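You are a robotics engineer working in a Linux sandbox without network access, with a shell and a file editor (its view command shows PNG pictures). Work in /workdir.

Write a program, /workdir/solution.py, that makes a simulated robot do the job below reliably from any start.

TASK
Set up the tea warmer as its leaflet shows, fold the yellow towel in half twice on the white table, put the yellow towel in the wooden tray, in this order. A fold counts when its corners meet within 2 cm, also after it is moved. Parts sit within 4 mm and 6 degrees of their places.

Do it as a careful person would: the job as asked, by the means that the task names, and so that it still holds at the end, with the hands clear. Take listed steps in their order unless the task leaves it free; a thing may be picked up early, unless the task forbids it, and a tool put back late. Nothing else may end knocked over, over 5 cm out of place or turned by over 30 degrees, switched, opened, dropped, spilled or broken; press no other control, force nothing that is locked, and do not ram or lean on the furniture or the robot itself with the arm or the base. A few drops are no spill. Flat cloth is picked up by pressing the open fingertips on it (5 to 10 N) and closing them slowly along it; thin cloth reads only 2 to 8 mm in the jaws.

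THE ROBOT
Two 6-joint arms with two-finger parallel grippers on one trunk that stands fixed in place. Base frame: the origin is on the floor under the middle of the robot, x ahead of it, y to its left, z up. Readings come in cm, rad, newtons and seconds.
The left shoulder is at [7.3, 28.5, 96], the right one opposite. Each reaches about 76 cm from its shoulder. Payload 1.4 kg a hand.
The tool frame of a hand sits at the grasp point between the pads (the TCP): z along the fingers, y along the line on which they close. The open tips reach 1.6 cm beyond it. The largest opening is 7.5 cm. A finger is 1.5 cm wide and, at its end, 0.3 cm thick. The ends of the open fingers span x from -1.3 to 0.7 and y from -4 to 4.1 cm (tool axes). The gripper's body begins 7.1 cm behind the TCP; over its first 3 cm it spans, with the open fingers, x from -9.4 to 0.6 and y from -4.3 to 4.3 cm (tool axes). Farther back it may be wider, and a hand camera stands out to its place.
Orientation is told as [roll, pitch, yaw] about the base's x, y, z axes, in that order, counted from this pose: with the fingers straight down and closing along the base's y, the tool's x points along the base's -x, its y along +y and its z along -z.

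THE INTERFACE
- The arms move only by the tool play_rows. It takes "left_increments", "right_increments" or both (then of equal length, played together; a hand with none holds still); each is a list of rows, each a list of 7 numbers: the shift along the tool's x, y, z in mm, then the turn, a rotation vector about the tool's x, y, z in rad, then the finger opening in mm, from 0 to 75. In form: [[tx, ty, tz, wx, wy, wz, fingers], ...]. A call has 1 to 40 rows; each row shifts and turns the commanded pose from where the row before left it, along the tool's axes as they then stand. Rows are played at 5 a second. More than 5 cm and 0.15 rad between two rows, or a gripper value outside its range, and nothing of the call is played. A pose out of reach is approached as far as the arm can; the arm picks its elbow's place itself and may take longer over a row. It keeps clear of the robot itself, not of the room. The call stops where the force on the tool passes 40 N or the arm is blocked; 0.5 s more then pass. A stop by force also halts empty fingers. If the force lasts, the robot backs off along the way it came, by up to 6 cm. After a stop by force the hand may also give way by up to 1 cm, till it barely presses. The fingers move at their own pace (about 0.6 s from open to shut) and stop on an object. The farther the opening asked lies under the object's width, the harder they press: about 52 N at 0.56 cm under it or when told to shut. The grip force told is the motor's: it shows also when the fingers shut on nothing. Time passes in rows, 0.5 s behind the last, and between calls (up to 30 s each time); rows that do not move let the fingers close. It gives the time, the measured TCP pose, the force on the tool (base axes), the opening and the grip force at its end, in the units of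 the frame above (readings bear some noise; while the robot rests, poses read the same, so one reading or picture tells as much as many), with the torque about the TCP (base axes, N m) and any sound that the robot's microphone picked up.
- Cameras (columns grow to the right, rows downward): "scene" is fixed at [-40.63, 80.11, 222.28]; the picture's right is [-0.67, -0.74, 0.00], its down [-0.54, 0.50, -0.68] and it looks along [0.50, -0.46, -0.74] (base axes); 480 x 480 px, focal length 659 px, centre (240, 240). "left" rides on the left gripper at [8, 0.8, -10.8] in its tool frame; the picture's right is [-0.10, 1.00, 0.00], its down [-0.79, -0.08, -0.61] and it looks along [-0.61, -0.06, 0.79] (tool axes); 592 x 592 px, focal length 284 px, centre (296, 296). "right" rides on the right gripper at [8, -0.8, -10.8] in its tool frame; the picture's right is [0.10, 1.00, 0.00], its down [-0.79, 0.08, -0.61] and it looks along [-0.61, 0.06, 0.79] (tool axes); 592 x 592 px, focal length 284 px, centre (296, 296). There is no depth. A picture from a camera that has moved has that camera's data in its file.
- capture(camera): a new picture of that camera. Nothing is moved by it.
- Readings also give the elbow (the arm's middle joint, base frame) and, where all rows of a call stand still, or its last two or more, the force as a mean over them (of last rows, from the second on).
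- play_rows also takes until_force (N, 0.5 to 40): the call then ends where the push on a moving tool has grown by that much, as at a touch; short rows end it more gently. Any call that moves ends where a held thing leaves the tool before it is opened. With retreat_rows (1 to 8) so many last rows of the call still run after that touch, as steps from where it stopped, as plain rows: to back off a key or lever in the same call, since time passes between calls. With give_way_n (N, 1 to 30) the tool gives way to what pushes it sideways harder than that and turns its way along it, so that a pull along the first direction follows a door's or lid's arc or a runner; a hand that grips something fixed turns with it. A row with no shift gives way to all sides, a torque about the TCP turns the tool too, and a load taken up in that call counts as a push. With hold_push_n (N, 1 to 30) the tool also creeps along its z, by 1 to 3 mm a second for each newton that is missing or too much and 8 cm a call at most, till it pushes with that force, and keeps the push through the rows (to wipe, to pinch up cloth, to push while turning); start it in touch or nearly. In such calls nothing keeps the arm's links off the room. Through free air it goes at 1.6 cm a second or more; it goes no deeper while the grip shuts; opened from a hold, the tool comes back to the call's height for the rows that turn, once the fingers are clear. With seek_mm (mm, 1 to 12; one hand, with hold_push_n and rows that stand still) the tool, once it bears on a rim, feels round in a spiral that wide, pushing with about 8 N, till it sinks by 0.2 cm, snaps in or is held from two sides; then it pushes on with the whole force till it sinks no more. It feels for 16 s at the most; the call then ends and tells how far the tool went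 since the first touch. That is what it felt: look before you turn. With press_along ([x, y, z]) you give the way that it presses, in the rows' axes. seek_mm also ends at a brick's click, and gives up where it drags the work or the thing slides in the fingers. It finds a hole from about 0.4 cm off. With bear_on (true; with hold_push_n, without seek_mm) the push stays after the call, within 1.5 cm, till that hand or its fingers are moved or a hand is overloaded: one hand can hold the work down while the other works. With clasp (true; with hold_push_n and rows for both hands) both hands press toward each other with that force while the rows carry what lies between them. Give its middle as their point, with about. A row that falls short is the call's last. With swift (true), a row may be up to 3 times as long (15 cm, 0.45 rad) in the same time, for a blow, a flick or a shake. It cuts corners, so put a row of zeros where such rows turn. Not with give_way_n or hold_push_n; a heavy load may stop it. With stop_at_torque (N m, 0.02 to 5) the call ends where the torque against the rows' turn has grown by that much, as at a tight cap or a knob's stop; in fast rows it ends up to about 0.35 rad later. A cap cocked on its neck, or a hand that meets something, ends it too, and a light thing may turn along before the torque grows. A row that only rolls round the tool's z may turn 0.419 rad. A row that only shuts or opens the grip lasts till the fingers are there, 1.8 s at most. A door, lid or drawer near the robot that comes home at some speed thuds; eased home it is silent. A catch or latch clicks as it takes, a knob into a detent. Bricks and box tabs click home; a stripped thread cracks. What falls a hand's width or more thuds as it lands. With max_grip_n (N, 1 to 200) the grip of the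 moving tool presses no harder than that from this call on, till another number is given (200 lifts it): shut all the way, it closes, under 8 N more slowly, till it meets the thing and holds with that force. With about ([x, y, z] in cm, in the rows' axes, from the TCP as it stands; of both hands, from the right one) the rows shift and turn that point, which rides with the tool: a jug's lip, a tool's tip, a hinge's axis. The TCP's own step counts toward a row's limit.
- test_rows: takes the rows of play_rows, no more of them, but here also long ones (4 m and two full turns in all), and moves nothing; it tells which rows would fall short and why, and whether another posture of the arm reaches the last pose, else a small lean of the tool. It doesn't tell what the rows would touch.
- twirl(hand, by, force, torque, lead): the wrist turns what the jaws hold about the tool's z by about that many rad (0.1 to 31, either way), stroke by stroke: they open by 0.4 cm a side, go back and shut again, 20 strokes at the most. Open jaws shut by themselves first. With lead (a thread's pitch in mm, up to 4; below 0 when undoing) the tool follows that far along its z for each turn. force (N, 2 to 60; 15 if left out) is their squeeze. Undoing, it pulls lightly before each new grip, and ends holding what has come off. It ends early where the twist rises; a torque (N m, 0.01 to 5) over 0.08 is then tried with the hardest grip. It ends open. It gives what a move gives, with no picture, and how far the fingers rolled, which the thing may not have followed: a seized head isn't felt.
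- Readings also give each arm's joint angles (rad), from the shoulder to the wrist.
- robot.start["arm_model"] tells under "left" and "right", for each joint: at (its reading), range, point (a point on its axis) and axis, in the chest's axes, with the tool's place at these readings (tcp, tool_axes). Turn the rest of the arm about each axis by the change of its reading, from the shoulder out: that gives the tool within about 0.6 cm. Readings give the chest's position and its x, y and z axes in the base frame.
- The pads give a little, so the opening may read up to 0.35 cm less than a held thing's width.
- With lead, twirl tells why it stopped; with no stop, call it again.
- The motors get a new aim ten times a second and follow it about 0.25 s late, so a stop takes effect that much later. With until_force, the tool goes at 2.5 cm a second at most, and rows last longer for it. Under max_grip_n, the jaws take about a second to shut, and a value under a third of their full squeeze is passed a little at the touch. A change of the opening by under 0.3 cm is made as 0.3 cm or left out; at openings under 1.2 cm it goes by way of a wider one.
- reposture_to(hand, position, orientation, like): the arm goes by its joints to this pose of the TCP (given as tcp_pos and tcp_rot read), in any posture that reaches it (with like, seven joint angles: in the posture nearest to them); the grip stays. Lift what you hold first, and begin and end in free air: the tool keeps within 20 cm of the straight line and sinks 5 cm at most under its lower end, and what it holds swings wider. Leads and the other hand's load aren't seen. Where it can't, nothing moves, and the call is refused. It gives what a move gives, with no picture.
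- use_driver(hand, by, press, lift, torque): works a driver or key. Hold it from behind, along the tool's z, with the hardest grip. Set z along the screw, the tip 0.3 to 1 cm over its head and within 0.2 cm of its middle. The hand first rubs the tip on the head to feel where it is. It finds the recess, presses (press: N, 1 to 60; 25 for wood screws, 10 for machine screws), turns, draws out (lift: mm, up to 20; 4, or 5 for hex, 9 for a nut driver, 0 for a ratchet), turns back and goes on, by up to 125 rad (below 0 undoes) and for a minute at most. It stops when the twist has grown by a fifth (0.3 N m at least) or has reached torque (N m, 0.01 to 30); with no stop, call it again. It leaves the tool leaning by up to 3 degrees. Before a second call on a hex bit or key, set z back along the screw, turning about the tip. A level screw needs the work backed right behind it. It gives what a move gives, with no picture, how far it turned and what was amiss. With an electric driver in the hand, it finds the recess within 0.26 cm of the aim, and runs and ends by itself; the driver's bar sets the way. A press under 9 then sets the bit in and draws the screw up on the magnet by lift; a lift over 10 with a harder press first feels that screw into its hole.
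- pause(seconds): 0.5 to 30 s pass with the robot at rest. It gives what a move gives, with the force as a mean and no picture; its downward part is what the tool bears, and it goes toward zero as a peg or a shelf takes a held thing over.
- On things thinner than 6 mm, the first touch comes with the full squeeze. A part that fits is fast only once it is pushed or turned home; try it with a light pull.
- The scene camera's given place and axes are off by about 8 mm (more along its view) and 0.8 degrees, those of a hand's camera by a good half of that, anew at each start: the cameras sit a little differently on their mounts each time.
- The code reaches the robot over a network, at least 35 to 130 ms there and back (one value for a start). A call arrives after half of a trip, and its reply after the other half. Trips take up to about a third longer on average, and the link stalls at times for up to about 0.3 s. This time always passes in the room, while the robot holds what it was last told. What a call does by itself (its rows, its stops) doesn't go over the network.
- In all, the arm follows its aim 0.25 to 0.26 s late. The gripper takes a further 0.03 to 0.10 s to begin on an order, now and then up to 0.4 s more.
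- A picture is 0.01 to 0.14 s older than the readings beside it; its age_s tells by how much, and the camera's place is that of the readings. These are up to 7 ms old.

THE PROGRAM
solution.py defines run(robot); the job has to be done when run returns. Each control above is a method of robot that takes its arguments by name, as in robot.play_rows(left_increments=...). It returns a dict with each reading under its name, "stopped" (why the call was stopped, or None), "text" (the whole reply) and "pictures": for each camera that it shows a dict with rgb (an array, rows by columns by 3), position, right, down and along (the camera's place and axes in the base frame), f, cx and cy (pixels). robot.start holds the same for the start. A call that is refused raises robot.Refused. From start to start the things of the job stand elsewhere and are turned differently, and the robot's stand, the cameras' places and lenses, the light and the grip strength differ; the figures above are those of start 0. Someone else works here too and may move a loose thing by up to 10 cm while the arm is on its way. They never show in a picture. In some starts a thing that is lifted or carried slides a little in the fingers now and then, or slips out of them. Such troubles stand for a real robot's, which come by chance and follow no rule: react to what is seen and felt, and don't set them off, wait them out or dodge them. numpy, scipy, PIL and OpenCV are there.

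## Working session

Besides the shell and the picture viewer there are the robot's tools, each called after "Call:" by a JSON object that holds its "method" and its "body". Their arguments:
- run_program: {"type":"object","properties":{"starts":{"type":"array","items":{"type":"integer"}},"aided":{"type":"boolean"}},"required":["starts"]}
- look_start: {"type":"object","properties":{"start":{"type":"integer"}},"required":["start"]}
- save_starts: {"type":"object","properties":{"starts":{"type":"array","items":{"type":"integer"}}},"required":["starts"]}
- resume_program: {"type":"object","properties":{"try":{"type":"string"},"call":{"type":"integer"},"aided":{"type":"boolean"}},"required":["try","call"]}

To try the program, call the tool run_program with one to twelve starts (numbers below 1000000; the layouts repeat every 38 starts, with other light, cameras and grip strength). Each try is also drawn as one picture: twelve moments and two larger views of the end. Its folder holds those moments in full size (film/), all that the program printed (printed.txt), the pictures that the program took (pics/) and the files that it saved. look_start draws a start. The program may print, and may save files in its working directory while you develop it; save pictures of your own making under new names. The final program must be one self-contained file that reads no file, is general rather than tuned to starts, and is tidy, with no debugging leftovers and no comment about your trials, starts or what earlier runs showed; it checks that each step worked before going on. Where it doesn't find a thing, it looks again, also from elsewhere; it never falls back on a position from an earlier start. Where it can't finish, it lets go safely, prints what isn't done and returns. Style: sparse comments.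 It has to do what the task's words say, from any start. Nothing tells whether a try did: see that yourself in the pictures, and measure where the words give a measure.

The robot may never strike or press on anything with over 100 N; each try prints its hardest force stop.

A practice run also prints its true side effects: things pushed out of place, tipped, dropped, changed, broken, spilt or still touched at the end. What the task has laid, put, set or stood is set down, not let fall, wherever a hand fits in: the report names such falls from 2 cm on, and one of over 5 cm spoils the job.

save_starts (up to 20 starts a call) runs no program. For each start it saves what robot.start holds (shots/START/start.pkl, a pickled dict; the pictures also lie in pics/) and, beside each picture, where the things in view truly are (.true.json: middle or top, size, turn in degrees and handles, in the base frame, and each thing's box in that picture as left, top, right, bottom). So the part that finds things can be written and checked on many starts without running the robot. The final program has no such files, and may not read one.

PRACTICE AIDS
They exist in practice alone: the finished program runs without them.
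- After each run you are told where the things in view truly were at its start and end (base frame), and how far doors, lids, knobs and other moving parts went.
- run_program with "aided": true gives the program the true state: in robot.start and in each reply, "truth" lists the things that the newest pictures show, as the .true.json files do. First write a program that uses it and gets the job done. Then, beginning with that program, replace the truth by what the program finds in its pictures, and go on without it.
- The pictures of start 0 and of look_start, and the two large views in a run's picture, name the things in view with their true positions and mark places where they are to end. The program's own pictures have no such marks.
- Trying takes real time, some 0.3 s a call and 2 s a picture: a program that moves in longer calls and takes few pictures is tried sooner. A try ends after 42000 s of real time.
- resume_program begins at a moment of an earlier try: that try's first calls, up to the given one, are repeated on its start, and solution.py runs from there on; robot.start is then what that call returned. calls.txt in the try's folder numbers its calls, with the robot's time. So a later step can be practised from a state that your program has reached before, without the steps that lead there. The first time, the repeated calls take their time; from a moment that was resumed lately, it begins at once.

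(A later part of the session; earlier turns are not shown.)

```bash
cd /workdir && cat src/g_towel.py
```

```text
# ---------------------------------------------------------------- the towel

TOWEL_SEARCH_POSES = [(42, 28, 101, 0, 20), (44, 16, 98, -25, 25), (38, 2, 98, -30, 15), (38, 34, 96, 25, 15),
                      (48, 40, 98, 10, 30), (30, 20, 100, 0, 0)]
PRESS = 9
CLEAR = 0.6
WIDE, NARROW = 4.2, 1.8  # the stroke of the jaws that pushes up a ridge
DROOP = ((1.2, 1.5, 1.8, 2.1, 2.5, 3.0, 4.0),  # for each length that juts over the rim: how far inside and how high it ends
         (0.3, 0.9, 1.5, 1.9, 2.1, 2.2, 3.2),
         (4.0, 3.5, 2.9, 2.2, 1.5, 0.8, 0.6))


def tip_pose(tip, *angles):
    return aim(tip - aim(0, *angles)[:3, :3] @ FINGERTIP, *angles)


def sidelong(tip, yaw, lean, roll, opening=0.0):
    """Pose of a hand that is rolled toward its left, by the tip of the lower finger."""
    R = Rot.from_euler('yxz', [-lean, -roll, yaw], degrees=True).as_matrix() @ DOWNWARD
    return pose(tip - R @ (FINGERTIP + [0, opening and opening / 2 + 0.15, 0]), R)


def tip_of(arm):
    return apply(arm.pose, FINGERTIP)


def on_table(p, height=0.0):
    return np.r_[p[:2], TABLE + height]


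def bearing_of(v):
    return np.degrees(np.arctan2(v[1], v[0]))


def leftward(v):
    return v[::-1] * [-1, 1]


def ordered(corners):
    return corners[[np.argmax(corners @ way) for way in ((-1, 1), (-1, -1), (1, -1), (1, 1))]]


class Sheet:
    """The towel as it was surveyed, and where it lies now."""

    def __init__(self, plan, corners, height):
        self.plan, self.height = plan, height
        self.origin = self.middle = corners.mean(0)
        self.outline, self.angle = corners - self.origin, 0.0

    def place(self, offsets):
        return self.middle + turned(offsets, self.angle)

    def follow(self, plan):
        patch = grid(*np.ptp(self.outline, axis=0)[:, None] * [-0.5, 0.5] + [-4, 4], 0.7)
        middle, angle, likeness = self.plan.match(plan, self.origin, patch, self.middle, self.angle, BY_OUTLINE)
        log('RESULT located', middle.round(1), round(angle, 1), round(likeness, 2))
        if likeness > 0.75:
            self.middle, self.angle = middle, angle
        return likeness > 0.75

    def spot(self, plan, offset, guess, bearing):
        """Where the check pattern shows that point of the sheet to be."""
        patch = turned(grid((-3, 7), (-9, 9), 0.4), bearing)
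        point, angle, likeness = self.plan.match(plan, self.origin + offset, patch, guess, self.angle, BY_PATTERN)
        log('   match', point - guess, round(angle - self.angle, 1), round(likeness, 2))
        return point


class Towel:
    def __init__(self, worker):
        self.worker, self.world, self.tray = worker, worker.world, worker.things['tray']
        self.left, self.right = worker.arms
        self.corners = self.sheet = None
        self.brink = MAP_ORIGIN[0]  # nearer than this, cloth may hang over the table's edge
        self.brink_limit = 99
        self.roll = {arm: 0.0 for arm in worker.arms}

    # -- seeing

    def plan(self, arm, view, height, brink=None):
        hiding = [thing for thing in self.world.known() if thing.colour != 'white']
        plan = Plan(view, self.world.rendering(view, arm, hiding)[1] == 0, TABLE + height, brink or self.brink)
        debug_plan(self, plan)
        return plan

    def see(self, arm, height=0.15):
        view = self.worker.look(arm)
        if arm is self.left and (self.tray.pose is None or self.tray in view.lost and view.sizes[self.tray] > 60):
            self.world.find(view, arm, self.tray, (25, 0), (78, 68))
        return self.plan(arm, view, height)

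    def find(self):
        arm, largest_area = self.left, 0
        for distance, yaw in ((42, -45), (34, -20)):
            self.worker.travel(arm, self.worker.viewpoint(arm, self.worker.things['warmer'].pose[:3, 3] + 7 * UP, distance, yaw))
            self.worker.look(arm)
        for count, (x, y, z, yaw, lean) in enumerate(TOWEL_SEARCH_POSES):
            if count >= 4 and self.tray.pose is not None and self.corners is not None:
                return
            self.worker.travel(arm, aim((x, y, z), yaw, lean))
            plan = self.see(arm)
            arm.opening = 0.0
            if plan.cloth.sum() > max(largest_area, 3000):
                self.corners, largest_area = plan.box(), plan.cloth.sum()
        if self.tray.pose is None or self.corners is None:
            raise Failed('cannot find the ' + ('tray' if self.tray.pose is None else 'towel'))

    def survey(self, height=0.15, tries=3):
        """Measures the towel's outline from above."""
        arm = self.left
        arm.opening = 0.0
        for yaw in (0, -20, 20)[:tries]:
            self.worker.travel(arm, self.worker.overview(arm, np.insert(self.corners, 2, TABLE, axis=1), yaw))
            plan = self.see(arm, height)
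            if plan.cloth.sum() < 3000:
                self.find()
                continue
            self.corners = plan.box()
            corners = [plan.corner(self.corners, i) for i in range(4)]
            if all(corner is not None for corner in corners):
                self.corners = np.array(corners)
                debug_corners(self, 'survey')
                return plan
        debug_corners(self, 'rough')
        return plan

    def locate(self, arm):
        sheet, arm.opening = self.sheet, 0.0
        for distance, yaw in ((32, -45), (38, -20), (38, -70)):
            self.worker.travel(arm, self.worker.viewpoint(arm, on_table(sheet.middle + [2, 0]), distance, yaw * arm.sign))
            if sheet.follow(self.see(arm, sheet.height)):
                return
        raise Failed('lost sight of the towel')

    # -- handling

    def lean_for(self, arm, point, yaw, least=0):
        """The least lean with which the fingertips get there."""
        leans = np.arange(least, 41, 4)
        room = arm.room([tip_pose(on_table(point, 1), yaw, lean) for lean in leans])
        return leans[np.argmax(np.r_[room[:-1], 1] > 0.08)]

    def hand_at(self, arm, point, height, yaw, least=0):
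        return arm.within_reach([tip_pose(on_table(point, height), yaw, self.lean_for(arm, point, yaw, least))], FINGERTIP)[0]

    def press(self, arm, at, force=PRESS):
        self.worker.move(arm, raised(at, 2.2), 2.5)
        self.worker.settle(arm, raised(at, 0.9), 0.15, 0.4, 3)
        self.bear(arm, force)

    def bear(self, arm, force):
        """Presses down with both fingertips."""
        worker, options = self.worker, dict(hold_push_n=force, press_along=(-arm.pose[2, :3]).tolist())
        worker.jaws(arm, *[arm.opening] * 10, **options)
        slopes = [arm.pose[2, 1]]
        for _ in range(2):  # the push rolls the soft wrist, and one fingertip would not bear
            slope = arm.pose[2, 1] - np.radians(self.roll[arm])
            if abs(slope) > 0.004:
                level = nudged(arm.reading @ pose(FINGERTIP), np.r_[0, 0, 0, np.cross(UP, arm.pose[:3, 1]) * slope]) @ pose(-FINGERTIP)
                worker.play({arm: rows_between(arm.reading, [level] * 2, [arm.opening] * 2, [2, 3])}, **options)
                slopes.append(arm.pose[2, 1])
        log('   press', arm.side, self.worker.robot.n, tip_of(arm).round(1), 'slope', np.degrees(slopes).round(1), arm.force[2])

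    def ease(self, arms, height=0.2):
        """The arms are soft: this takes the push off till the fingertips are just clear."""
        clear = {arm: arm.pose[2, 3] + height for arm in arms}
        for _ in range(10):
            low = [arm for arm in arms if arm.pose[2, 3] < clear[arm]]
            if not low:
                return
            self.worker.follow({arm: [raised(arm.pose, max(0.35, arm.force[2] / 4 - 1))] for arm in low}, 1.0)

    def slide_jaws(self, arms, opening, pace=3, drift=np.zeros(3)):
        """Sets the jaws slowly, while the hand shifts by the drift for each cm that they close."""
        for _ in range(3):
            count, rows = max(int(pace * max(abs(arm.width - opening) for arm in arms)), 1), {}
            for arm in arms:
                arm.opening, widths = opening, np.r_[np.linspace(arm.width, opening, count + 1), [opening] * 3]
                steps = np.outer(-np.diff(widths), drift @ arm.pose[:3, :3])
                rows[arm] = (10 * np.c_[steps, 0 * steps, widths[1:]]).tolist()
            if not self.worker.play(rows, max_grip_n=200):
                return

    def carry(self, paths, speed):
        stopped = self.worker.follow({arm: arm.within_reach(path, FINGERTIP) for arm, path in paths.items()}, speed)
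        for arm in paths:
            debug_picture(self, arm)
        debug_hang(self, list(paths), stopped)

    def shove(self, arm, point, shift, swing=0.0):
        """Presses the open fingertips on the towel at that point, and moves and turns them."""
        worker, arm.opening, yaw = self.worker, 7.0, arm.bearing(point) - swing / 2
        lean = max(self.lean_for(arm, point, yaw), self.lean_for(arm, point + shift, yaw + swing))
        start = self.hand_at(arm, point, self.sheet.height, yaw, lean)
        worker.travel(arm, raised(start, 4))
        self.press(arm, start, 4 + abs(swing) / 16)
        tip, move = arm.pose @ pose(FINGERTIP), np.r_[shift * 1.1, 0, 0, 0, np.radians(swing)]
        self.carry({arm: [nudged(tip, move * s) @ pose(-FINGERTIP) for s in (0.25, 0.5, 0.75, 1)]}, 1.0)
        worker.lift(arm, 6)

    def slide(self, arm, goal, angle, near=2.0, straight=7.0):
        """Slides and turns the towel on the table."""
        sheet = self.sheet
        for _ in range(6):
            if norm(goal - sheet.middle) < near and abs(angle - sheet.angle) < straight:
                return
            shift, swing = goal - sheet.middle, np.clip(1.1 * (angle - sheet.angle), -60, 60)
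            self.shove(arm, sheet.middle + shift * (0.8 if abs(swing) < 10 else 0), shift, swing)
            sheet.middle, sheet.angle = sheet.middle + shift, sheet.angle + swing * 0.72
            self.locate(arm)
            result(self, 'slid %d' % swing)

    def smooth_out(self):
        """Pulls one half of the towel away from a ridge across its middle."""
        self.worker.park(self.right)
        way = np.array([1.0 if self.sheet.middle[0] < 43 else -1.0, 0])
        self.shove(self.left, self.sheet.middle + 6 * way, 6 * way)
        self.corners = self.sheet.place(self.sheet.outline) + 4 * way
        C = truth_of(self)[0]; log('RESULT   flattened', (C[[3, 2], 0] - C[[0, 1], 0]).round(1), round(truth_of(self)[1]['top_z'] - 74, 1))

    def lay(self, grips, way, length, end, floors, trail=1.2, stretch=0.0, tilt=35):
        """Trails the hanging cloth down that way, so that the hands' middle ends at that place."""
        axis, starts = np.cross(UP, np.r_[way, 0]), {arm: T @ pose(FINGERTIP) for arm, T in grips.items()}
        here = np.mean([T[:2, 3] for T in starts.values()], axis=0)

        def hand(arm, share, height):
            shift = end - way * trail * length * (1 - share) - here + stretch * unit(starts[arm][:2, 3] - here)
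            return nudged(starts[arm], np.r_[shift, height + floors[arm] * share, axis * np.radians(tilt * share)]) @ pose(-FINGERTIP)

        self.carry({arm: [shifted(hand(arm, 0, length + 5.5), np.r_[-3 * way, 0])] for arm in grips}, 1.8)
        angles = np.radians((0, 20, 40, 55, 70, 90))
        self.carry({arm: [hand(arm, np.sin(a), 1.0 + (length - 0.5) * np.cos(a)) for a in angles] for arm in grips}, 1.0)

    def let_go(self, arms, forward, sweep=2.5, opening=3.0):
        """Opens the fingers and brushes the ridge over as they leave."""
        self.slide_jaws(arms, opening, 1)
        steps = np.c_[np.outer((sweep - 1, sweep, sweep + 1), forward), (0.3, 1.3, 5.0)]
        for arm in arms:
            clear = arm.pose[2, 3] + 4
            self.carry({arm: [shifted(arm.pose, step) for step in steps]}, 1.0)
            if arm.pose[2, 3] < clear:
                self.worker.lift(arm, 5)

    def press_on(self, arm, offset, bearing, bias):
        """Presses the open fingertips on either side of a point of the sheet."""
        sheet, arm.opening = self.sheet, WIDE
        self.worker.travel(arm, self.hand_at(arm, sheet.place(offset), 9, bearing + sheet.angle))
        plan = self.see(arm, sheet.height)
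        sheet.follow(plan)
        point = sheet.spot(plan, offset, sheet.place(offset), bearing)
        self.worker.move(arm, self.hand_at(arm, point, 3, bearing + sheet.angle))
        point = sheet.spot(self.glance(arm)[0], offset, point, bearing)
        self.press(arm, self.hand_at(arm, point + bias, sheet.height, bearing + sheet.angle))
        return point

    def glance(self, arm):
        return self.plan(arm, self.worker.picture(arm), self.sheet.height), tip_of(arm)[:2]

    def lopsided(self, arm, before, point):
        """How much more cloth has come in since an earlier glance under the finger along the tool's y than under the other."""
        plan, tip = self.glance(arm)
        amounts = []
        for outward in np.outer((1, -1), unit(arm.pose[:2, 1])):
            place = before.match(plan, point, turned(grid((3.5, 10), (-4, 4), 0.3), bearing_of(outward)), tip, 0, BY_PATTERN)[0]
            amounts.append((tip - place) @ outward)
        log('RESULT fed', arm.side, round(self.roll[arm], 1), np.array(amounts))
        return amounts[0] - amounts[1]

    def seat(self, arm, offset, bearing):
        """Presses on the sheet, till the place is right and a short stroke of the jaws shows that both fingertips bear."""
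        gain, last, bias = 1.0, 0.0, np.zeros(2)
        for _ in range(8):
            point = self.press_on(arm, offset, bearing, bias)
            plan, tip = self.glance(arm)
            miss = self.sheet.spot(plan, offset, point, bearing) - tip
            log('RESULT miss', arm.side, miss, bias)
            if abs(miss @ arm.pose[:2, 1]) > 0.3:
                bias = np.clip(bias + 0.7 * miss, -1, 1)
            else:
                self.slide_jaws([arm], WIDE - 0.9)
                slip = np.clip(self.lopsided(arm, plan, tip) / 0.9, -1, 1)
                if abs(slip) < 0.4:
                    return plan, tip
                self.slide_jaws([arm], WIDE)
                gain *= 0.6 if slip * last < 0 else 1
                self.roll[arm], last = self.roll[arm] + gain * slip, slip
            self.worker.lift(arm, 6)
        raise Failed('cannot get a hold on the towel')

    def gather(self, offsets, bearing):
        """Pushes up a ridge between two points of the sheet, and grips it at both; false if that came out uneven."""
        arms = list(offsets)
        before = {arm: self.seat(arm, offsets[arm], bearing - 90 * arm.sign) for arm in arms}
        self.slide_jaws(arms, NARROW)
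        slips = {arm: self.lopsided(arm, *before[arm]) for arm in arms}
        top = truth_of(self)[1]['top_z']
        self.ease(arms, CLEAR)
        if max(map(abs, slips.values())) < 0.7:
            top2 = truth_of(self)[1]['top_z']
            self.slide_jaws(arms, 0.0)
            self.carry({arm: [raised(arm.pose, 2)] for arm in arms}, 1.0)
< truncated lines 305-307 >
...], 0]).round(1), 'y', (C[[0, 1], 1] - C[[3, 2], 1]).round(1), 'top', np.round(np.array([top, top2]) - 74, 1))
            if max(map(abs, misfits)) < 1.6 and min(arm.width for arm in arms) > 0.12 and not debug_again(self):
                return True
            self.carry({arm: [raised(arm.pose, -1.5)] for arm in arms}, 1.0)
        self.slide_jaws(arms, WIDE, 1)
        for arm in arms:
            self.roll[arm] += 0.3 * slips[arm]
            self.worker.lift(arm, 6)
        return False

    def uneven(self, arm, outward):
        """How much farther the gathered towel reaches on one side of the fingers than on the other."""
        plan, tip = self.plan(arm, self.worker.picture(arm), 0.15, MAP_ORIGIN[0]), tip_of(arm)[:2]
        outward = unit(outward)
        ends = [plan.edge(tip - 1.5 * outward + 12.5 * way, way, span=4.5) for way in np.outer((1, -1), arm.sign * leftward(outward))]
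        return np.inf if None in ends else ends[0] - ends[1]

    def rim(self, x):
        """The point of the inner edge of the tray's right wall at that x, and the way into the tray."""
        inward = heading(wrap(yaw_of(self.tray.pose), 180) + 90)[:2]
        point = self.tray.pose[:2, 3] - 9.9 * inward
        return point - leftward(inward) * (x - point[0]) / inward[1], inward

    def lift_by_middle(self, inset=2.0, askew=12):
        """Brings the towel within reach of both hands, which then take it at the middle of its sides."""
        arms = self.worker.arms
        for _ in range(4):
            sheet = self.sheet = Sheet(self.survey(), self.corners, 0.15)
            self.brink, side = min(self.brink_limit, self.corners[:2, 0].min() - 4), (sheet.outline[0] + sheet.outline[3]) / 2
            self.brink_limit = self.brink
            offsets, bearing = {arm: arm.sign * (side - inset * unit(side)) - [0.1, 0.5] for arm in arms}, bearing_of(side) - 90 - askew
            point, inward = self.rim(sheet.middle[0])
            aside = np.clip(((point - sheet.middle) @ inward - norm(side) - 1.2) / 2, 0, 1)  # away from the dish
            for pull in np.arange(0, 9.5, 0.5):
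                goal = sheet.middle + [-pull, aside]
                poses = [self.hand_at(arm, goal + offsets[arm], z, bearing - 90 * arm.sign) for arm in arms for z in (0, 5)]
                if self.world.clearance(poses, 5.0).min() > 1.3 and min(-T[2, 2] for T in poses) > 0.88:
                    break
            self.slide(self.left, goal, 0)
            if self.gather(offsets, bearing):
                return
            self.smooth_out()
        raise Failed('cannot gather the towel')

    def first_fold(self, jut=2.3, **k):
        """Both hands gather a ridge across the middle, lift it and lay the hanging towel down toward the robot."""
        worker, arms = self.worker, self.worker.arms
        self.lift_by_middle(**k)
        C = self.sheet.outline
        side, half = (C[0] + C[3]) / 2, norm(C[3] + C[2] - C[1] - C[0]) / 4
        crease = max(self.brink + 5, self.tray.pose[0, 3] - 16, 32)
        point, left = self.rim(crease + half / 2)
        forward, tips = -leftward(left), [tip_of(arm) for arm in arms]
        end = point + left * (jut - norm(side)) - forward * (half / 2 - 2)
        square = upright(np.mean(tips, axis=0), bearing_of(left) - bearing_of(tips[0] - tips[1])) @ pose(-np.mean(tips, axis=0))
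        grips = {arm: raised(square @ arm.pose, -2) for arm in arms}
        self.carry({arm: [raised(arm.pose, z) for z in (0.5 * half, half + 1)] for arm in arms}, 1.8)
        self.lay(grips, -forward, half - 2, end, {self.left: 2.5, self.right: 0}, stretch=0.4)
        self.let_go(arms, -forward, 1.5, 2.0)
        self.corners = end + np.array([(0, 1), (0, -1), (1, -1), (1, 1)]) * [half, norm(side)] @ np.array([forward, left]) - 2 * forward
        worker.park(self.right)

    def strip(self):
        """The once folded towel's corners, taken from the part that lies flat."""
        plan = self.survey(0.4, 1)
        point, inward = self.rim(self.corners[:, 0].mean())
        plan.cloth &= (map_points(np.moveaxis(np.indices(MAP_SHAPE), 0, -1)) - point) @ inward < -9
        C = plan.box()
        left = unit(C[0] + C[3] - C[1] - C[2])
        C[[0, 3]] += np.outer((point - C[[0, 3]]) @ inward / (left @ inward), left)
        log('   strip', C.ravel().round(1), truth_of(self)[0][:, :2].ravel())
        return C

    def jut(self, x):
        """How much of the lower layer juts over the tray's rim at that x, as seen from inside the tray."""
        view = self.worker.look(self.left, self.tray)
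        (point, inward), along, lengths = self.rim(x), np.arange(-5, 5, 0.1), np.arange(1.2, 4, 0.05)
        inside, height = (np.interp(lengths, DROOP[0], values) for values in DROOP[1:])
        places = np.r_[point, TABLE] - along[:, None, None] * np.r_[leftward(inward), 0] + np.c_[np.outer(inside, inward), height]
        r, g, b = cv2.split(cv2.remap(view.image, (view.project(places)[0] - 0.5).astype(np.float32), None, cv2.INTER_LINEAR))
        cloth = r - g - 0.55 * ((r + g) / 2 - b) < 0.025 * (r + g + b)
        im = view.rgb.copy()
        for q, c in zip(view.project(places)[0][::10, ::4].reshape(-1, 2), cloth[::10, ::4].ravel()): cv2.circle(im, (int(q[0]), int(q[1])), 1, (0, 0, 255) if c else (255, 0, 0), -1)
        cv2.imwrite('plan_%03d.jpg' % self.worker.robot.n, im[:330, 150:480, ::-1])
        juts = 1.2 + 0.05 * cloth.sum(1)
        log('RESULT jut', self.worker.robot.n, np.round([np.median(juts[abs(along - a) < 0.8]) for a in (-4, -2, 0, 2, 4)], 2), 'true', truth_of(self)[0][[0, 3], 0] - x, (truth_of(self)[0][[0, 3], :2] - point) @ inward, truth_of(self)[0][[0, 3], 2] - 74, 'cam', ((view.pose[:2, 3] - point) @ inward).round(1), (view.pose[2, 3] - 74).round(1))
        return np.median(juts[abs(along) < 1.5])

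    def draw_back(self, x, distance):
        """Draws the towel that far off the rim, by its other end."""
        worker, arm = self.worker, self.left
        point, inward = self.rim(x + 1)
        arm.opening, at = 0.0, self.hand_at(arm, point - 26 * inward, 0.4, bearing_of(inward) - 90, 12)
        worker.travel(arm, raised(at, 4))
        self.press(arm, at, 4)
        before = arm.pose
        goal = shifted(arm.pose, np.r_[-inward * (distance + 0.3), 0])
        for _ in range(3):
            if gap(goal, arm.pose)[:2] @ inward > 0.1:
                worker.move(arm, goal, 0.5)
        log('RESULT drawn', round(distance, 2), (arm.pose - before)[:3, 3])
        worker.lift(arm, 6)

    def scoop(self, x, lean, roll=55, opening=3.6, stop=0.15, best=1.85, low=1.4):
        """Slips one finger under the end that lies on the tray's rim, and grips both layers."""
        worker, arm = self.worker, self.left

        def hand(u, z):
            point, inward = self.rim(x)
            return sidelong(on_table(point + u * inward, z), bearing_of(inward) - 90, lean, roll, opening)

        def mark(tag):
            debug_picture(self, arm); point, inward = self.rim(x); tip = apply(arm.pose, FINGERTIP + [0, arm.width / 2 + .15, 0]); T = truth_of(self)[0]
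            log('RESULT  ', worker.robot.n, tag, 'tip', np.round([(tip[:2] - point) @ inward, tip[2] - 74], 2), 'c0', np.round([(T[0, :2] - point) @ inward, T[0, 2] - 74], 1), 'c3', np.round([(T[3, :2] - point) @ inward, T[3, 2] - 74], 1), arm.width, worker.robot.truth['wooden tray']['centre'][1])

        for spare in (3, 2, 1, 0):
            arm.opening = opening
            worker.travel(arm, hand(6, 4))
            excess = self.jut(x) - best
            if excess < 0.2 or not spare:
                break
            self.draw_back(x, min(excess, 1.2))  # a longer end droops, and the finger would only push it away
        worker.move(arm, hand(3.2, 2.8))
        worker.settle(arm, hand(3.2, low), 0.2, 0.2)
        mark('start')
        worker.move(arm, hand(stop, low), 0.5)
        mark('in')
        self.slide_jaws([arm], 0.0, 2, np.r_[self.rim(x)[1], 0] * np.cos(np.radians(roll)) / 2)
        mark('shut')

    def overhang(self, arm, forward, hold, guess):
        """How far beyond the fingertips the held flap will end, by its stripes right under the camera."""
        sheet, (plan, tip) = self.sheet, (self.see(arm, 1.3), tip_of(arm)[:2])
        C, back = sheet.outline, (tip - apply(arm.pose, arm.mount[:3, 3])[:2]) @ forward
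        left = unit(C[0] + C[3])
        point, angle = C[0] + hold * unit(C[3] - C[0]) - (back + guess) * left, bearing_of(forward) - bearing_of(left)
        place, turn_, likeness = sheet.plan.match(plan, sheet.origin + point, grid((-2, 5), (-3.5, 3.5), 0.25), tip - back * forward, angle, BY_PATTERN)
        beyond = (place + turned(C[0] - point, angle) - tip) @ forward
        log('RESULT overhang', round(guess, 1), round(beyond, 2), (place - tip + back * forward).round(2), round(turn_ - angle), round(likeness, 2), 'back', round(back, 1))
        return beyond if likeness > 0.4 else guess

    def second_fold(self, hold=7.8, h=9, lag=45, flap=3.6, land=1.5, sweep=4.5, aside=-1.3, stroke=1.6, stroke2=2.3, **k):
        """The left hand takes the end off the rim and carries it over to the other end."""
        worker, arm, C = self.worker, self.left, self.strip()
        forward, across = unit(C[1] + C[2] - C[0] - C[3]), unit(C[1] - C[2])
        yaw, lean, rolls = bearing_of(forward) + 90, 20, np.arange(15, 32, 4)
        room = arm.room([sidelong(on_table(C[2] + hold * across - 3 * forward, 3), yaw, lean, roll) for roll in rolls])
        roll = rolls[np.argmax(np.r_[room[:-1], 1] > 0.15)]

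        def hand(point, ahead, z, roll=lag):
            return sidelong(on_table(point + ahead * forward, z), yaw, lean, roll)

        self.scoop(C[3, 0] - hold - 0.2, lean, **k)
        start = tip_of(arm)[:2]
        self.carry({arm: [hand(start, *step) for step in ((0, 6), (2, h - 1), (6, h), (16, h - 1))]}, 1.5)
        seen = self.see(arm, 0.4).corner(C, 2, 6.0)
        log('RESULT far corner', roll, C[2] - truth_of(self)[0][2, :2], seen is not None and seen - truth_of(self)[0][2, :2])
        end = (C[2] if seen is None else seen) + (hold + aside) * across
        self.carry({arm: [hand(end, -flap - 5, 4.5), hand(end, -flap - 1.8, 2.3)]}, 1.0)
        flap = self.overhang(arm, forward, hold + aside, flap)
        goal = end - forward * (flap - 0.1)
        self.carry({arm: [hand(goal, -0.2, 2.3)]}, 0.5)
        self.carry({arm: [hand(goal, 0, 2.1, roll), hand(goal, 0, land, roll)]}, 1.0)
        tip = tip_of(arm)
        self.let_go([arm], forward, sweep)
        log('RESULT landed', (tip - on_table(goal)).round(1), (truth_of(self)[0] - tip)[:, :2].ravel().round(1))
        result(self, 'released')
        arm.opening, edge = 0.0, end - (hold + aside - 2) * across
        self.carry({arm: [hand(edge, ahead, z, 32) for ahead, z in ((-1, 7), (-8, 6), (-7, stroke + 0.3), (0.5, stroke), (1.5, 6))]}, 1.2)
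        result(self, 'stroked')
        edge = edge + across * (norm(C[1] - C[2]) - 6)
        self.carry({arm: [hand(edge, ahead, z, 32) for ahead, z in ((-10, 6), (-10, stroke2 + 0.8), (-6, stroke2 + 0.1), (0, stroke2), (1.5, 6))]}, 1.2)
        C[[0, 3]] = (C[[0, 3]] + C[[1, 2]]) / 2
        self.corners = C

    def turn_round(self, push=3):
        """Turns the folded towel's first crease toward the tray: drawn by that side, the layers stay together."""
        plan = self.survey(0.8, 1)
        sheet = self.sheet = Sheet(plan, self.corners, 0.8)
        C, (point, inward) = self.corners, self.rim(sheet.middle[0])
        arm = min(self.worker.arms, key=lambda arm: norm(sheet.middle - arm.points[0, :2]) - 2 * arm.sign)
        log('RESULT turning', arm.side, sheet.middle, C.ravel().round(1))
        if arm is self.right:
            self.worker.park(self.left)
        goal = sheet.middle + [np.clip(self.tray.pose[0, 3] - sheet.middle[0], -push, push), 0]
        self.slide(arm, goal, wrap(bearing_of(inward) - bearing_of(C[0] + C[1] - C[2] - C[3])), 5, 12)
        self.corners = ordered(sheet.place(sheet.outline))
        if arm is self.right:
            self.worker.park(arm)

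    def take(self, inside, roll, opening=3.6):
        """Slips one finger along the table under the folded towel's left side, and grips all its layers."""
        worker, arm, C = self.worker, self.left, self.corners
        out, point = unit(C[0] + C[3] - C[1] - C[2]), (C[0] + C[3]) / 2
        arm.opening, yaw = 0.0, bearing_of(out) - 90
        worker.travel(arm, worker.viewpoint(arm, on_table(point - 2 * out), 22, yaw - 90))
        beyond = self.see(arm, 0.8).edge(point, out)
        if beyond is None:
            return False
        point, arm.opening = point + out * beyond, opening

        def hand(ahead, z):
            return arm.within_reach([sidelong(on_table(point + out * ahead, z), yaw, 15, roll, opening)], FINGERTIP)[0]

        worker.travel(arm, hand(2, 5))
        worker.move(arm, hand(1.2, 2))
        worker.settle(arm, hand(1.2, 0.6), 0.2, 0.3, 2)
        push, T = dict(hold_push_n=2, press_along=(-arm.pose[2, :3]).tolist()), arm.pose
        worker.jaws(arm, *[opening] * 6, **push)
        log('RESULT touched', round(beyond, 1), (arm.pose - T)[:3, 3], arm.force)
        worker.move(arm, shifted(arm.pose, np.r_[-out * (1.2 + inside), 0]), 0.5, **push)
        log('RESULT under', (arm.pose - T)[:3, 3], arm.force)
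        debug_picture(self, arm)
        self.ease([arm])
        self.slide_jaws([arm], 0.0, 2)
        log('RESULT taken', arm.width); result(self, 'taken')
        if arm.width > 0.15:
            return True
        worker.jaws(arm, opening, opening)
        worker.move(arm, hand(2, 5))
        return False

    def into_tray(self, roll=58, inside=1.2, high=5.5, final=15.5):
        """Draws the folded towel over the rim."""
        arm, lean = self.left, 15
        for deeper in (0, 0.5, 1.0):
            if self.take(inside + deeper, roll):
                break
            self.survey(0.8)
        else:
            raise Failed('cannot get a hold on the folded towel')
        middle = self.tray.pose[0, 3]
        rim, inward = self.rim(np.clip(tip_of(arm)[0], middle - 1, middle + 1))

        def over(u, z, roll):
            return sidelong(on_table(rim + u * inward, z), bearing_of(inward) - 90, lean, roll)

        self.carry({arm: [raised(arm.pose, 1), over(-7, 3, roll), over(-2, high, roll), over(8, high, roll)]}, 1.2)
        result(self, 'on rim')
        self.carry({arm: [over(final + 0.8, high - 0.5, roll)]}, 1.2)
        result(self, 'inside')
        self.carry({arm: [over(final + 0.2, 3, 25), over(final, 1.8, 20)]}, 1.0)
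        self.slide_jaws([arm], 1.6, 1)
        self.carry({arm: [shifted(arm.pose, np.r_[inward * u, z]) for u, z in ((1, 1.5), (3.5, 3.5), (5, 8))]}, 1.0)
        log('RESULT tail', ((truth_of(self)[0][:, :2] - rim) @ inward).round(1), truth_of(self)[0][:, 2] - 74)
        self.corners = self.tray.pose[:2, 3] + turned(np.array([(-9, 8), (-9, -8), (9, -8), (9, 8)]), bearing_of(inward) - 90)
```

```bash
cd /workdir && cat src/e_tea.py src/f_cloth.py
```

```text
# ---------------------------------------------------------------- the tea warmer

# In the leaflet's order: what a part goes on and how high over that; the gripped width, the fingertips' height on the
# part and their distance from its axis; spare opening, grip force and the hand's best lean.
Step = namedtuple('Step', 'base seat width tip back spare force lean')
STEPS = {
    'tealight': Step('warmer', 0.6, 3.8, 0.65, 0.0, 1.4, 14, 15),
    'grate': Step('warmer', 4.2, 4.64, 0.25, 0.0, 1.2, 35, 15),
    'teapot': Step('warmer', 5.38, 1.2, 5.5, 6.1, 2.0, 200, 28),
    'ginger': Step('teapot', 0.5, 2.14, 0.8, 0.0, 1.4, 10, 18),
    'infuser': Step('teapot', 3.0, 6.4, 5.25, 0.0, 1.1, 20, 15),
    'ball': Step('infuser', 0.15, 3.2, 1.05, 0.0, 1.3, 7, 18),
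    'lid': Step('infuser', 5.2, 2.24, 2.5, 0.0, 1.6, 25, 15),
}
CONTENTS = ('ginger', 'ball')
SEARCH_POSES = [(36, -36, 99, 0, 15), (28, -42, 97, -10, 5), (30, -22, 96, 15, 8), (44, -46, 96, -20, 25),
                (27, -58, 96, -25, 5), (44, -22, 96, 20, 25), (24, -28, 95, 0, 0), (28, -6, 95, 30, 8),
                (42, -60, 94, -35, 25), (42, -6, 94, 35, 25)]
FINGERTIP = np.array([0.65, 0.0, 1.57])
FREE_YAWS = np.arange(-90.0, 91, 10)
QUARTERS = np.array([-90.0, 0, 90])


def grip_pose(origin, step, yaw, lean):
    tip = origin + UP * step.tip - heading(yaw) * (step.back + max(0.15, 0.65 * (1 - lean / 35)))
    return aim(tip - aim(0, yaw, lean)[:3, :3] @ FINGERTIP, yaw, lean)


def upright(p, yaw):
    return pose(p, turn(UP * np.radians(yaw)))


class TeaWarmer:
    def __init__(self, worker):
        self.worker, self.world, self.things, self.arm = worker, worker.world, worker.things, worker.right
        self.warmer = self.things['warmer']
        self.loose = [self.things[name] for name in ('teapot', 'warmer', 'grate', 'lid', 'tealight', 'ball', 'infuser', 'ginger')]
        self.placed, self.riders = [], {}

    # -- finding

    def missing(self):
        return [thing for thing in self.loose if thing.pose is None]

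    def search(self, view, thing, needed):
        far = 72 if self.warmer.pose is None else min(72, self.warmer.pose[0, 3] + 13)
        found = self.world.find(view, self.arm, thing, (18, -78), (far, 14), TABLE + 0.3 * (thing.name == 'ball'), needed)
        if found and thing is self.warmer:
            for rider, T in self.riders.items():
                self.world.put(rider, thing.pose @ T, ON_TABLE, self.arm)
            self.riders = {}
        return found

    def look(self, *watched):
        """Takes a picture; loose parts that are no longer where they were are searched for anew."""
        view = self.worker.look(self.arm, *watched)
        for thing in self.loose:
            former = thing.pose
            doubtful = thing in view.lost and thing.holder is None and (thing in watched or view.sizes[thing] > 40)
            if doubtful and thing is self.warmer:
                if any(view.met.get(rider, 0) > 0.65 for rider in self.placed):
                    continue
                base = upright(former[:3, 3], wrap(yaw_of(former) + 45, 90) - 45)
                self.riders = {rider: inv(base) @ rider.pose for rider in self.placed if rider.pose is not None}
                for rider in self.riders:
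                    rider.pose = None
            urgent = former is None or thing in (*watched, self.warmer)
            if (doubtful or former is None) and not self.search(view, thing, 0.42 if urgent else 0.7) and not urgent:
                thing.pose = former
            if doubtful:
                log('   LOST', thing.name, former[:2, 3], None if thing.pose is None else thing.pose[:2, 3])
        ball, dish = self.things['ball'], self.things['dish']
        if ball.pose is not None and ball.holder is None and (dish.pose is None or norm((ball.pose - dish.pose)[:2, 3]) < 2):
            dish.pose = pose(np.r_[ball.pose[:2, 3], TABLE])
        return view

    def survey(self, least=0):
        for count, (x, y, z, yaw, lean) in enumerate(SEARCH_POSES * 2):
            if count >= least and not self.missing():
                return
            self.worker.travel(self.arm, aim((x, y, z - 4 * (count >= len(SEARCH_POSES))), yaw, lean))
            self.look()
        if self.missing():
            raise Failed('cannot find the ' + ', '.join(thing.name for thing in self.missing()))

    def study(self, thing, yaws):
        """Close views that settle how a part is turned."""
        for yaw in yaws:
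            self.survey()
            self.worker.travel(self.arm, self.worker.viewpoint(self.arm, thing.pose[:3, 3] + 5 * UP, 22 if thing is self.warmer else 26, yaw))
            view = self.look(thing)
            if thing.pose is not None:
                others = [T for T in self.world.turns(view, self.arm, thing) if abs(wrap(yaw_of(T) - yaw_of(thing.pose), thing.symmetry)) > 3]
                if others:
                    self.world.best_of(view, self.arm, thing, others, keep=True)
                log('   study', thing.name, round(yaw_of(thing.pose), 1), [round(yaw_of(T), 1) for T in others])

    # -- planning

    def goal(self, thing):
        """The part's seat, as near to the warmer's axis as its play there allows."""
        step = STEPS[thing.name]
        base = self.things[step.base].pose[:3, 3]
        return base + np.clip(self.warmer.pose[:3, 3] - base, -0.1, 0.1) * [1, 1, 0] + UP * step.seat

    def offset(self, thing):
        """From its place: x, y, z, turn and tilt."""
        turned = wrap(yaw_of(thing.place) - yaw_of(self.warmer.pose), 90) if thing.symmetry else 0.0
        return np.r_[thing.place[:3, 3] - self.goal(thing), turned, tilt_of(thing.place)]

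    def merits(self, thing, at, yaws, lean, spare, skip):
        """How good each yaw of the hand is for holding the part there; negative where it would touch or not reach."""
        arm, step = self.arm, STEPS[thing.name]
        poses = [grip_pose(at, step, yaw, lean) for yaw in yaws]
        room = np.minimum(arm.room(poses), arm.room([raised(T, 5) for T in poses]) + 0.03)
        clear = np.min([self.world.clearance([raised(T, h) for T in poses], step.width + spare, skip) for h in (0, 2, 4)], axis=0)
        return (1 + np.minimum(clear, 1.5) + 8 * np.minimum(clear - 0.5, 0) + 4 * np.minimum(room, 0.2) - 20 * (room < 0.03)
                - abs(yaws - arm.bearing(at) / 2) / 150 - abs(lean - step.lean) / 60 + 3 * np.minimum(arm.body_room(poses) - 1, 0))

    def grips(self, thing):
        """Merit, yaw and lean of the ways to pick the part, best first."""
        step, own = STEPS[thing.name], yaw_of(thing.pose)
        yaws = {'grate': wrap(own + 45, 90) + QUARTERS, 'teapot': wrap(np.array([own + 180]))}.get(thing.name, FREE_YAWS)
        leans = range(20, 41, 5) if step.back else range(-10, 46, 5)
        return sorted(((merit, yaw, lean) for lean in leans for yaw, merit in
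                       zip(yaws, self.merits(thing, thing.pose[:3, 3], yaws, lean, step.spare, [thing]))), reverse=True)

    def access(self, pot, yaw):
        """The merit of picking the worst placed of the remaining parts once the pot stands on the warmer."""
        actual, pot.pose = pot.pose, upright(self.goal(pot), yaw)
        near = [thing for thing in self.loose if thing not in (pot, self.warmer) and norm((thing.pose - pot.pose)[:2, 3]) < 18]
        merit = min([self.grips(thing)[0][0] for thing in near] + [2.5])
        pot.pose = actual
        return merit

    def plan(self, thing):
        """Chooses the hand's yaw for picking, its yaw for placing and its lean."""
        step, base_yaw, own_yaw = STEPS[thing.name], yaw_of(self.warmer.pose), yaw_of(thing.pose)
        at = self.goal(thing) + UP * 4 * (thing.name in CONTENTS)
        plans, known, access = [], {}, {}
        for merit, yaw, lean in self.grips(thing)[:50]:
            yaws = wrap(yaw + base_yaw - own_yaw, 90) + QUARTERS if thing.symmetry else FREE_YAWS
            if (lean, round(yaws[0])) not in known:
                known[lean, round(yaws[0])] = self.merits(thing, at, yaws, lean, 0.6, [thing, self.warmer, *self.placed])
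            total = np.minimum(merit, known[lean, round(yaws[0])])
            total += (total > 0) * (merit + known[lean, round(yaws[0])] - abs(yaws - yaw) / 300)
            for i in np.flatnonzero(total > 0) if step.back else ():
                if i not in access:
                    access[i] = self.access(thing, yaws[i] + 180)
                total[i] += 3 * max(access[i], 0) + 0.4 * (yaws[i] > 0)
            plans.append((total.max(), yaw, yaws[total.argmax()], lean))
        for merit, yaw, place_yaw, lean in sorted(plans, reverse=True):
            log('   plan', thing.name, round(merit, 2), np.array([yaw, place_yaw, lean]), access or '')
            if merit > 0 and self.worker.reaches(self.arm, grip_pose(thing.pose[:3, 3], step, yaw, lean)):
                return yaw, place_yaw, lean
        raise Failed('no room to grip the ' + thing.name)

    # -- handling

    def pick(self, thing, yaw, lean):
        """Grips and lifts the part; false if it has moved away or was missed."""
        worker, arm, step = self.worker, self.arm, STEPS[thing.name]
        planned = thing.pose
        arm.opening = min(7.5, step.width + step.spare)

        def target(height):
            turned = wrap(yaw_of(thing.pose) - yaw_of(planned)) if thing.symmetry else 0
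            return raised(grip_pose(thing.pose[:3, 3], step, yaw + turned, lean), height)

        worker.travel(arm, arm.within_reach([target(6)])[0])
        for height in (2.5, 0.9, 0.0, None):
            self.look(thing)
            if self.missing() or norm((thing.pose - planned)[:3, 3]) > 1.0 or height is None and arm.pose[2, 3] > target(0.6)[2, 3]:
                worker.lift(arm, 4)
                return False
            if height is not None:
                worker.move(arm, target(height), 1.0)
            if not height:
                worker.settle(arm, target(0), 0.25)
        log('   at grip', gap(arm.pose, target(0))[:3])
        worker.jaws(arm, 0, 0, 0, max_grip_n=step.force)
        log('   gripped', arm.width)
        if abs(arm.width - step.width + 0.1) > 0.45:
            worker.jaws(arm, min(7.5, step.width + step.spare))
            worker.lift(arm, 4)
            return False
        arm.held, arm.thing = arm.width, thing
        self.world.hold(thing, arm)
        thing.pose = shifted(thing.pose, [0, -apply(thing.pose, (step.back, 0, step.tip))[1], 0])
        self.look(thing)
        arm.load, arm.load_at = 0.35 * (thing.name == 'teapot'), apply(thing.pose, 4 * UP)
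        up = arm.within_reach([raised(arm.pose, 2.0)])[0]
        for _ in range(3 if arm.load else 1):
            worker.move(arm, up, 0.6)
        return True

    def hand_for(self, thing, yaw, height):
        """The tool pose that holds the part level, that high over its place."""
        place, tool = thing.place, self.arm.pose
        level = turn(np.cross(place[:3, 2], UP)) if thing.name not in CONTENTS else np.eye(3)
        swing = yaw - hand_yaw(tool)
        if thing.symmetry:
            swing += wrap(yaw_of(self.warmer.pose) - yaw_of(place) - swing, 90)
        R = turn(UP * np.radians(swing)) @ level @ tool[:3, :3]
        return pose(self.goal(thing) + UP * height - R @ thing.pose[:3, 3], R)

    def watch(self, thing):
        """Looks at the held part and at what it goes on."""
        self.look(thing, self.things[STEPS[thing.name].base])
        if self.warmer.pose is None:
            raise Moved
        return self.offset(thing)

    def align(self, thing, yaw, height):
        self.worker.move(self.arm, self.hand_for(thing, yaw, height + 0.7), 1.0)
        for _ in range(5):
            offset = self.watch(thing)
            log('   hover', offset)
            fine = 0.25 if thing.name in CONTENTS else 0.1
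            if norm(offset[:2]) < fine and abs(offset[3]) < 0.8 and offset[2] < height + 0.25:
                return
            self.worker.settle(self.arm, self.hand_for(thing, yaw, height), 0.8 * fine, 0.25, 3)

    def put_down(self, thing, yaw):
        worker, arm, step = self.worker, self.arm, STEPS[thing.name]
        entry = max(0.0, self.things[step.base].height - step.seat)
        opening = min(7.5, step.width + 0.6)
        self.look(thing)
        self.survey()
        worker.travel(arm, arm.within_reach([self.hand_for(thing, yaw, entry + 2)])[0])
        self.watch(thing)
        for _ in range(4):
            hover = 0.8 if thing.name == 'tealight' else entry + 0.4
            self.align(thing, yaw, hover)
            heights = np.arange(0, 7, 0.1)
            seated = self.hand_for(thing, yaw, 0)
            room = self.world.clearance([raised(seated, h) for h in heights], opening, [thing], fingers=FINGER[::3])
            drop = max(heights[room < (0.25 if thing.name in CONTENTS else 0.08)] + 0.1, default=0.0)
            for height in np.linspace(drop or -0.1, hover, int((hover - drop) / 2) + 2)[-2::-1]:
                stopped = worker.move(arm, self.hand_for(thing, yaw, height), 0.3, until_force=7)
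                if stopped:
                    break
            offset = self.watch(thing)
            if (drop + 0.4 if drop else 0.2) < offset[2] < drop + 1.0:
                worker.move(arm, self.hand_for(thing, yaw, drop + 0.15 if drop else -0.15), 0.2, until_force=7)
                offset = self.watch(thing)
            log('   down', offset, 'drop', drop, stopped)
            if offset[2] < drop + (0.6 if drop else 0.22) and (drop or norm(offset[:2]) < 0.22):
                break
        rest = upright(np.r_[thing.place[:2, 3], self.goal(thing)[2]], yaw_of(thing.place))
        worker.jaws(arm, opening, opening)
        arm.load = 0.0
        self.world.put(thing, rest, (0.2, 0.2, 0.2, 0.03, 0.03, 0.02), arm)
        if thing.name in CONTENTS:
            worker.jaws(arm, opening, 1.5)
            thing.pose = None
        self.loose.remove(thing)
        self.placed.append(thing)
        worker.lift(arm, max(entry - drop, 0) + 4, 1.0)

    def deliver(self, thing, yaw):
        for _ in range(3):
            try:
                return self.put_down(thing, yaw)
            except Moved:
                log('! warmer moved')
        raise Failed('cannot keep track of the warmer')

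    def sits(self, thing):
        for yaw in (None, 0, -30):
            if yaw is not None:
                self.survey()
                self.worker.travel(self.arm, self.worker.viewpoint(self.arm, thing.pose[:3, 3] + UP * thing.height, 18, yaw))
            if self.look(thing).met.get(thing, 0) > 0.55 and not self.missing():
                offset = self.offset(thing)
                log('   PLACED', thing.name, offset)
                across = 0.28 if thing.name == 'teapot' else 0.5  # the other parts are centred by their seats
                return norm(offset[:2]) < across and abs(offset[2]) < 0.35 and abs(offset[3]) < 4 and offset[4] < 4.5
            log('! unseen', thing.name)
        thing.pose = None
        return False

    def place(self, thing):
        for _ in range(6):
            self.survey()
            if thing.name == 'teapot':
                self.study(thing, (0,))
                self.survey()
            yaw, place_yaw, lean = self.plan(thing)
            try:
                if not self.pick(thing, yaw, lean):
                    continue
                self.deliver(thing, place_yaw)
            except Slipped:
                log('   SLIPPED', thing.name)
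                self.arm.held, self.arm.thing, self.arm.load, thing.pose, thing.holder = None, None, 0.0, None, None
                self.worker.lift(self.arm, 6)
                continue
            if thing.name in CONTENTS:
                if self.sits(self.things[STEPS[thing.name].base]):
                    return
                raise Failed('the %s has shifted' % STEPS[thing.name].base)
            if self.sits(thing):
                return
            log('! not seated', thing.name)
            self.placed.remove(thing)
            self.loose.append(thing)
        raise Failed('the %s is not in its place' % thing.name)

    def set_up(self):
        self.survey(3)
        self.study(self.warmer, (-30, 30))
        for name in STEPS:
            log('== step', name)
            self.place(self.things[name])
            log_truth(self.worker.robot, self.worker)


# ---------------------------------------------------------------- seeing the towel

MAP_ORIGIN, MAP_STEP, MAP_SHAPE = np.array([15.0, -45.0]), 0.15, (440, 720)
BY_OUTLINE = (('cloth', 1.0, 6.0), ('cloth', 0.25, 1.5))
BY_PATTERN = (('yellow', 0.2, 2.0), ('yellow', 0.05, 0.5))


def map_points(cells):
    return MAP_ORIGIN + np.asarray(cells) * MAP_STEP


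def turned(points, degrees):
    return points @ turn(UP * np.radians(degrees))[:2, :2].T


def disc(radius):
    size = 2 * int(radius / MAP_STEP) + 1
    return cv2.getStructuringElement(cv2.MORPH_ELLIPSE, (size, size))


def morph(mask, operation, radius):
    return cv2.morphologyEx(mask.astype(np.uint8), operation, disc(radius)) > 0


def largest(mask):
    labels = ndimage.label(mask)[0]
    return mask & (labels == np.argmax(np.bincount(labels.ravel(), mask.ravel())))


class Plan:
    """A picture laid on a level plane, rows along x and columns along y, with the towel marked."""

    def __init__(self, view, free, z, brink):
        u, depth = view.project(np.insert(map_points(np.moveaxis(np.indices(MAP_SHAPE), 0, -1)), 2, z, axis=-1))
        self.seen = (depth > 1) & lookup(free, u, False)
        self.image = cv2.GaussianBlur(cv2.remap(view.image, (u - 0.5).astype(np.float32), None, cv2.INTER_LINEAR), (0, 0), 0.8)
        r, g, b = cv2.split(self.image)
        level = (r + g + b) / 3
        self.seen &= level > 0.2
        self.seen[:int((brink - MAP_ORIGIN[0]) / MAP_STEP)] = False
        yellow, red = (np.where(self.seen, v / (level + 0.05), 1).astype(np.float32) for v in ((r + g) / 2 - b, r - g))
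        yellow, red = (v - cv2.erode(cv2.blur(v, (5, 5)), disc(2.2)) for v in (yellow, red))
        other = morph(self.seen & ((red > 0.55 * yellow + 0.08) | (g - r > 0.12 * level)), cv2.MORPH_OPEN, 0.2)
        yellow *= self.seen & ~morph(other, cv2.MORPH_DILATE, 0.4)
        crossings = morph(yellow > 0.36, cv2.MORPH_OPEN, 0.2)
        near = largest(morph(crossings, cv2.MORPH_DILATE, 2.2))
        stripes = morph(near & (yellow > 0.13), cv2.MORPH_OPEN, 0.2)
        self.cloth = largest(morph(morph(stripes, cv2.MORPH_CLOSE, 0.3), cv2.MORPH_CLOSE, 2.5))
        self.yellow = yellow

    def at(self, mask, points):
        cells = np.round((points - MAP_ORIGIN) / MAP_STEP).astype(int)
        return mask[tuple(np.moveaxis(np.clip(cells, 0, np.array(MAP_SHAPE) - 1), -1, 0))]

    def edge(self, point, outward, half=2.0, span=7.0):
        """How far outward of the point the cloth ends; None where that is hidden."""
        steps = np.arange(-span, span, 0.1)
        lines = point + np.arange(-half, half + 0.1, 0.25)[:, None, None] * outward[::-1] * [1, -1] + steps[:, None] * outward
        cloth, seen = self.at(self.cloth, lines), self.at(self.seen, lines)
        last = len(steps) - 1 - cloth[:, ::-1].argmax(1)
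        ends = [steps[j] for i, j in enumerate(last) if j < len(steps) - 6 and seen[i, max(j - 3, 0):j + 6].all()]
        return np.percentile(ends, 70) + 0.05 if len(ends) > 4 else None

    def box(self):
        """Near left, near right, far right and far left corner of the rectangle round the cloth."""
        box = cv2.boxPoints(cv2.minAreaRect(map_points(np.argwhere(self.cloth)).astype(np.float32)))
        return box[[np.argmax(box @ way) for way in ((-1, 1), (-1, -1), (1, -1), (1, 1))]].astype(float)

    def corner(self, corners, i, span=4.0):
        """Corner i of a rough outline as the picture shows it; None where it is hidden."""
        point, axes = corners[i], unit(corners[i] - corners[[i - 1, i - 3]])
        for _ in range(2):
            beyond = [self.edge(point - 2.6 * other, outward, 2.0, span) for outward, other in (axes, axes[::-1])]
            if None in beyond:
                return None
            point = point + beyond @ axes
        return point

    def match(self, other, point, patch, guess, angle, stages):
        """Finds a patch round the point in another plan: the point's place there, the turn and the likeness."""
        patch = patch[self.at(self.seen, point + patch)]
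        for layer, step, swing in stages:
            pattern, best = self.at(getattr(self, layer), point + patch), 0.0
            shifts = guess + step * np.array(list(product(range(-7, 8), repeat=2)))
            for trial in angle + swing * np.arange(-3, 4):
                points = shifts[:, None] + turned(patch, trial)
                seen = other.at(other.seen, points)
                count = seen.sum(1, keepdims=True)
                a, b = (seen * (v - (seen * v).sum(1, keepdims=True) / (count + 1e-9)) for v in (pattern, other.at(getattr(other, layer), points)))
                likeness = (a * b).sum(1) / (norm(a, axis=1) * norm(b, axis=1) + 1e-9) * (count[:, 0] > 0.2 * len(patch))
                if likeness.max() > best:
                    guess, angle, best = shifts[likeness.argmax()], trial, likeness.max()
        return guess, angle, best


def grid(xs, ys, step):
    return np.array(list(product(np.arange(*xs, step), np.arange(*ys, step))))
```

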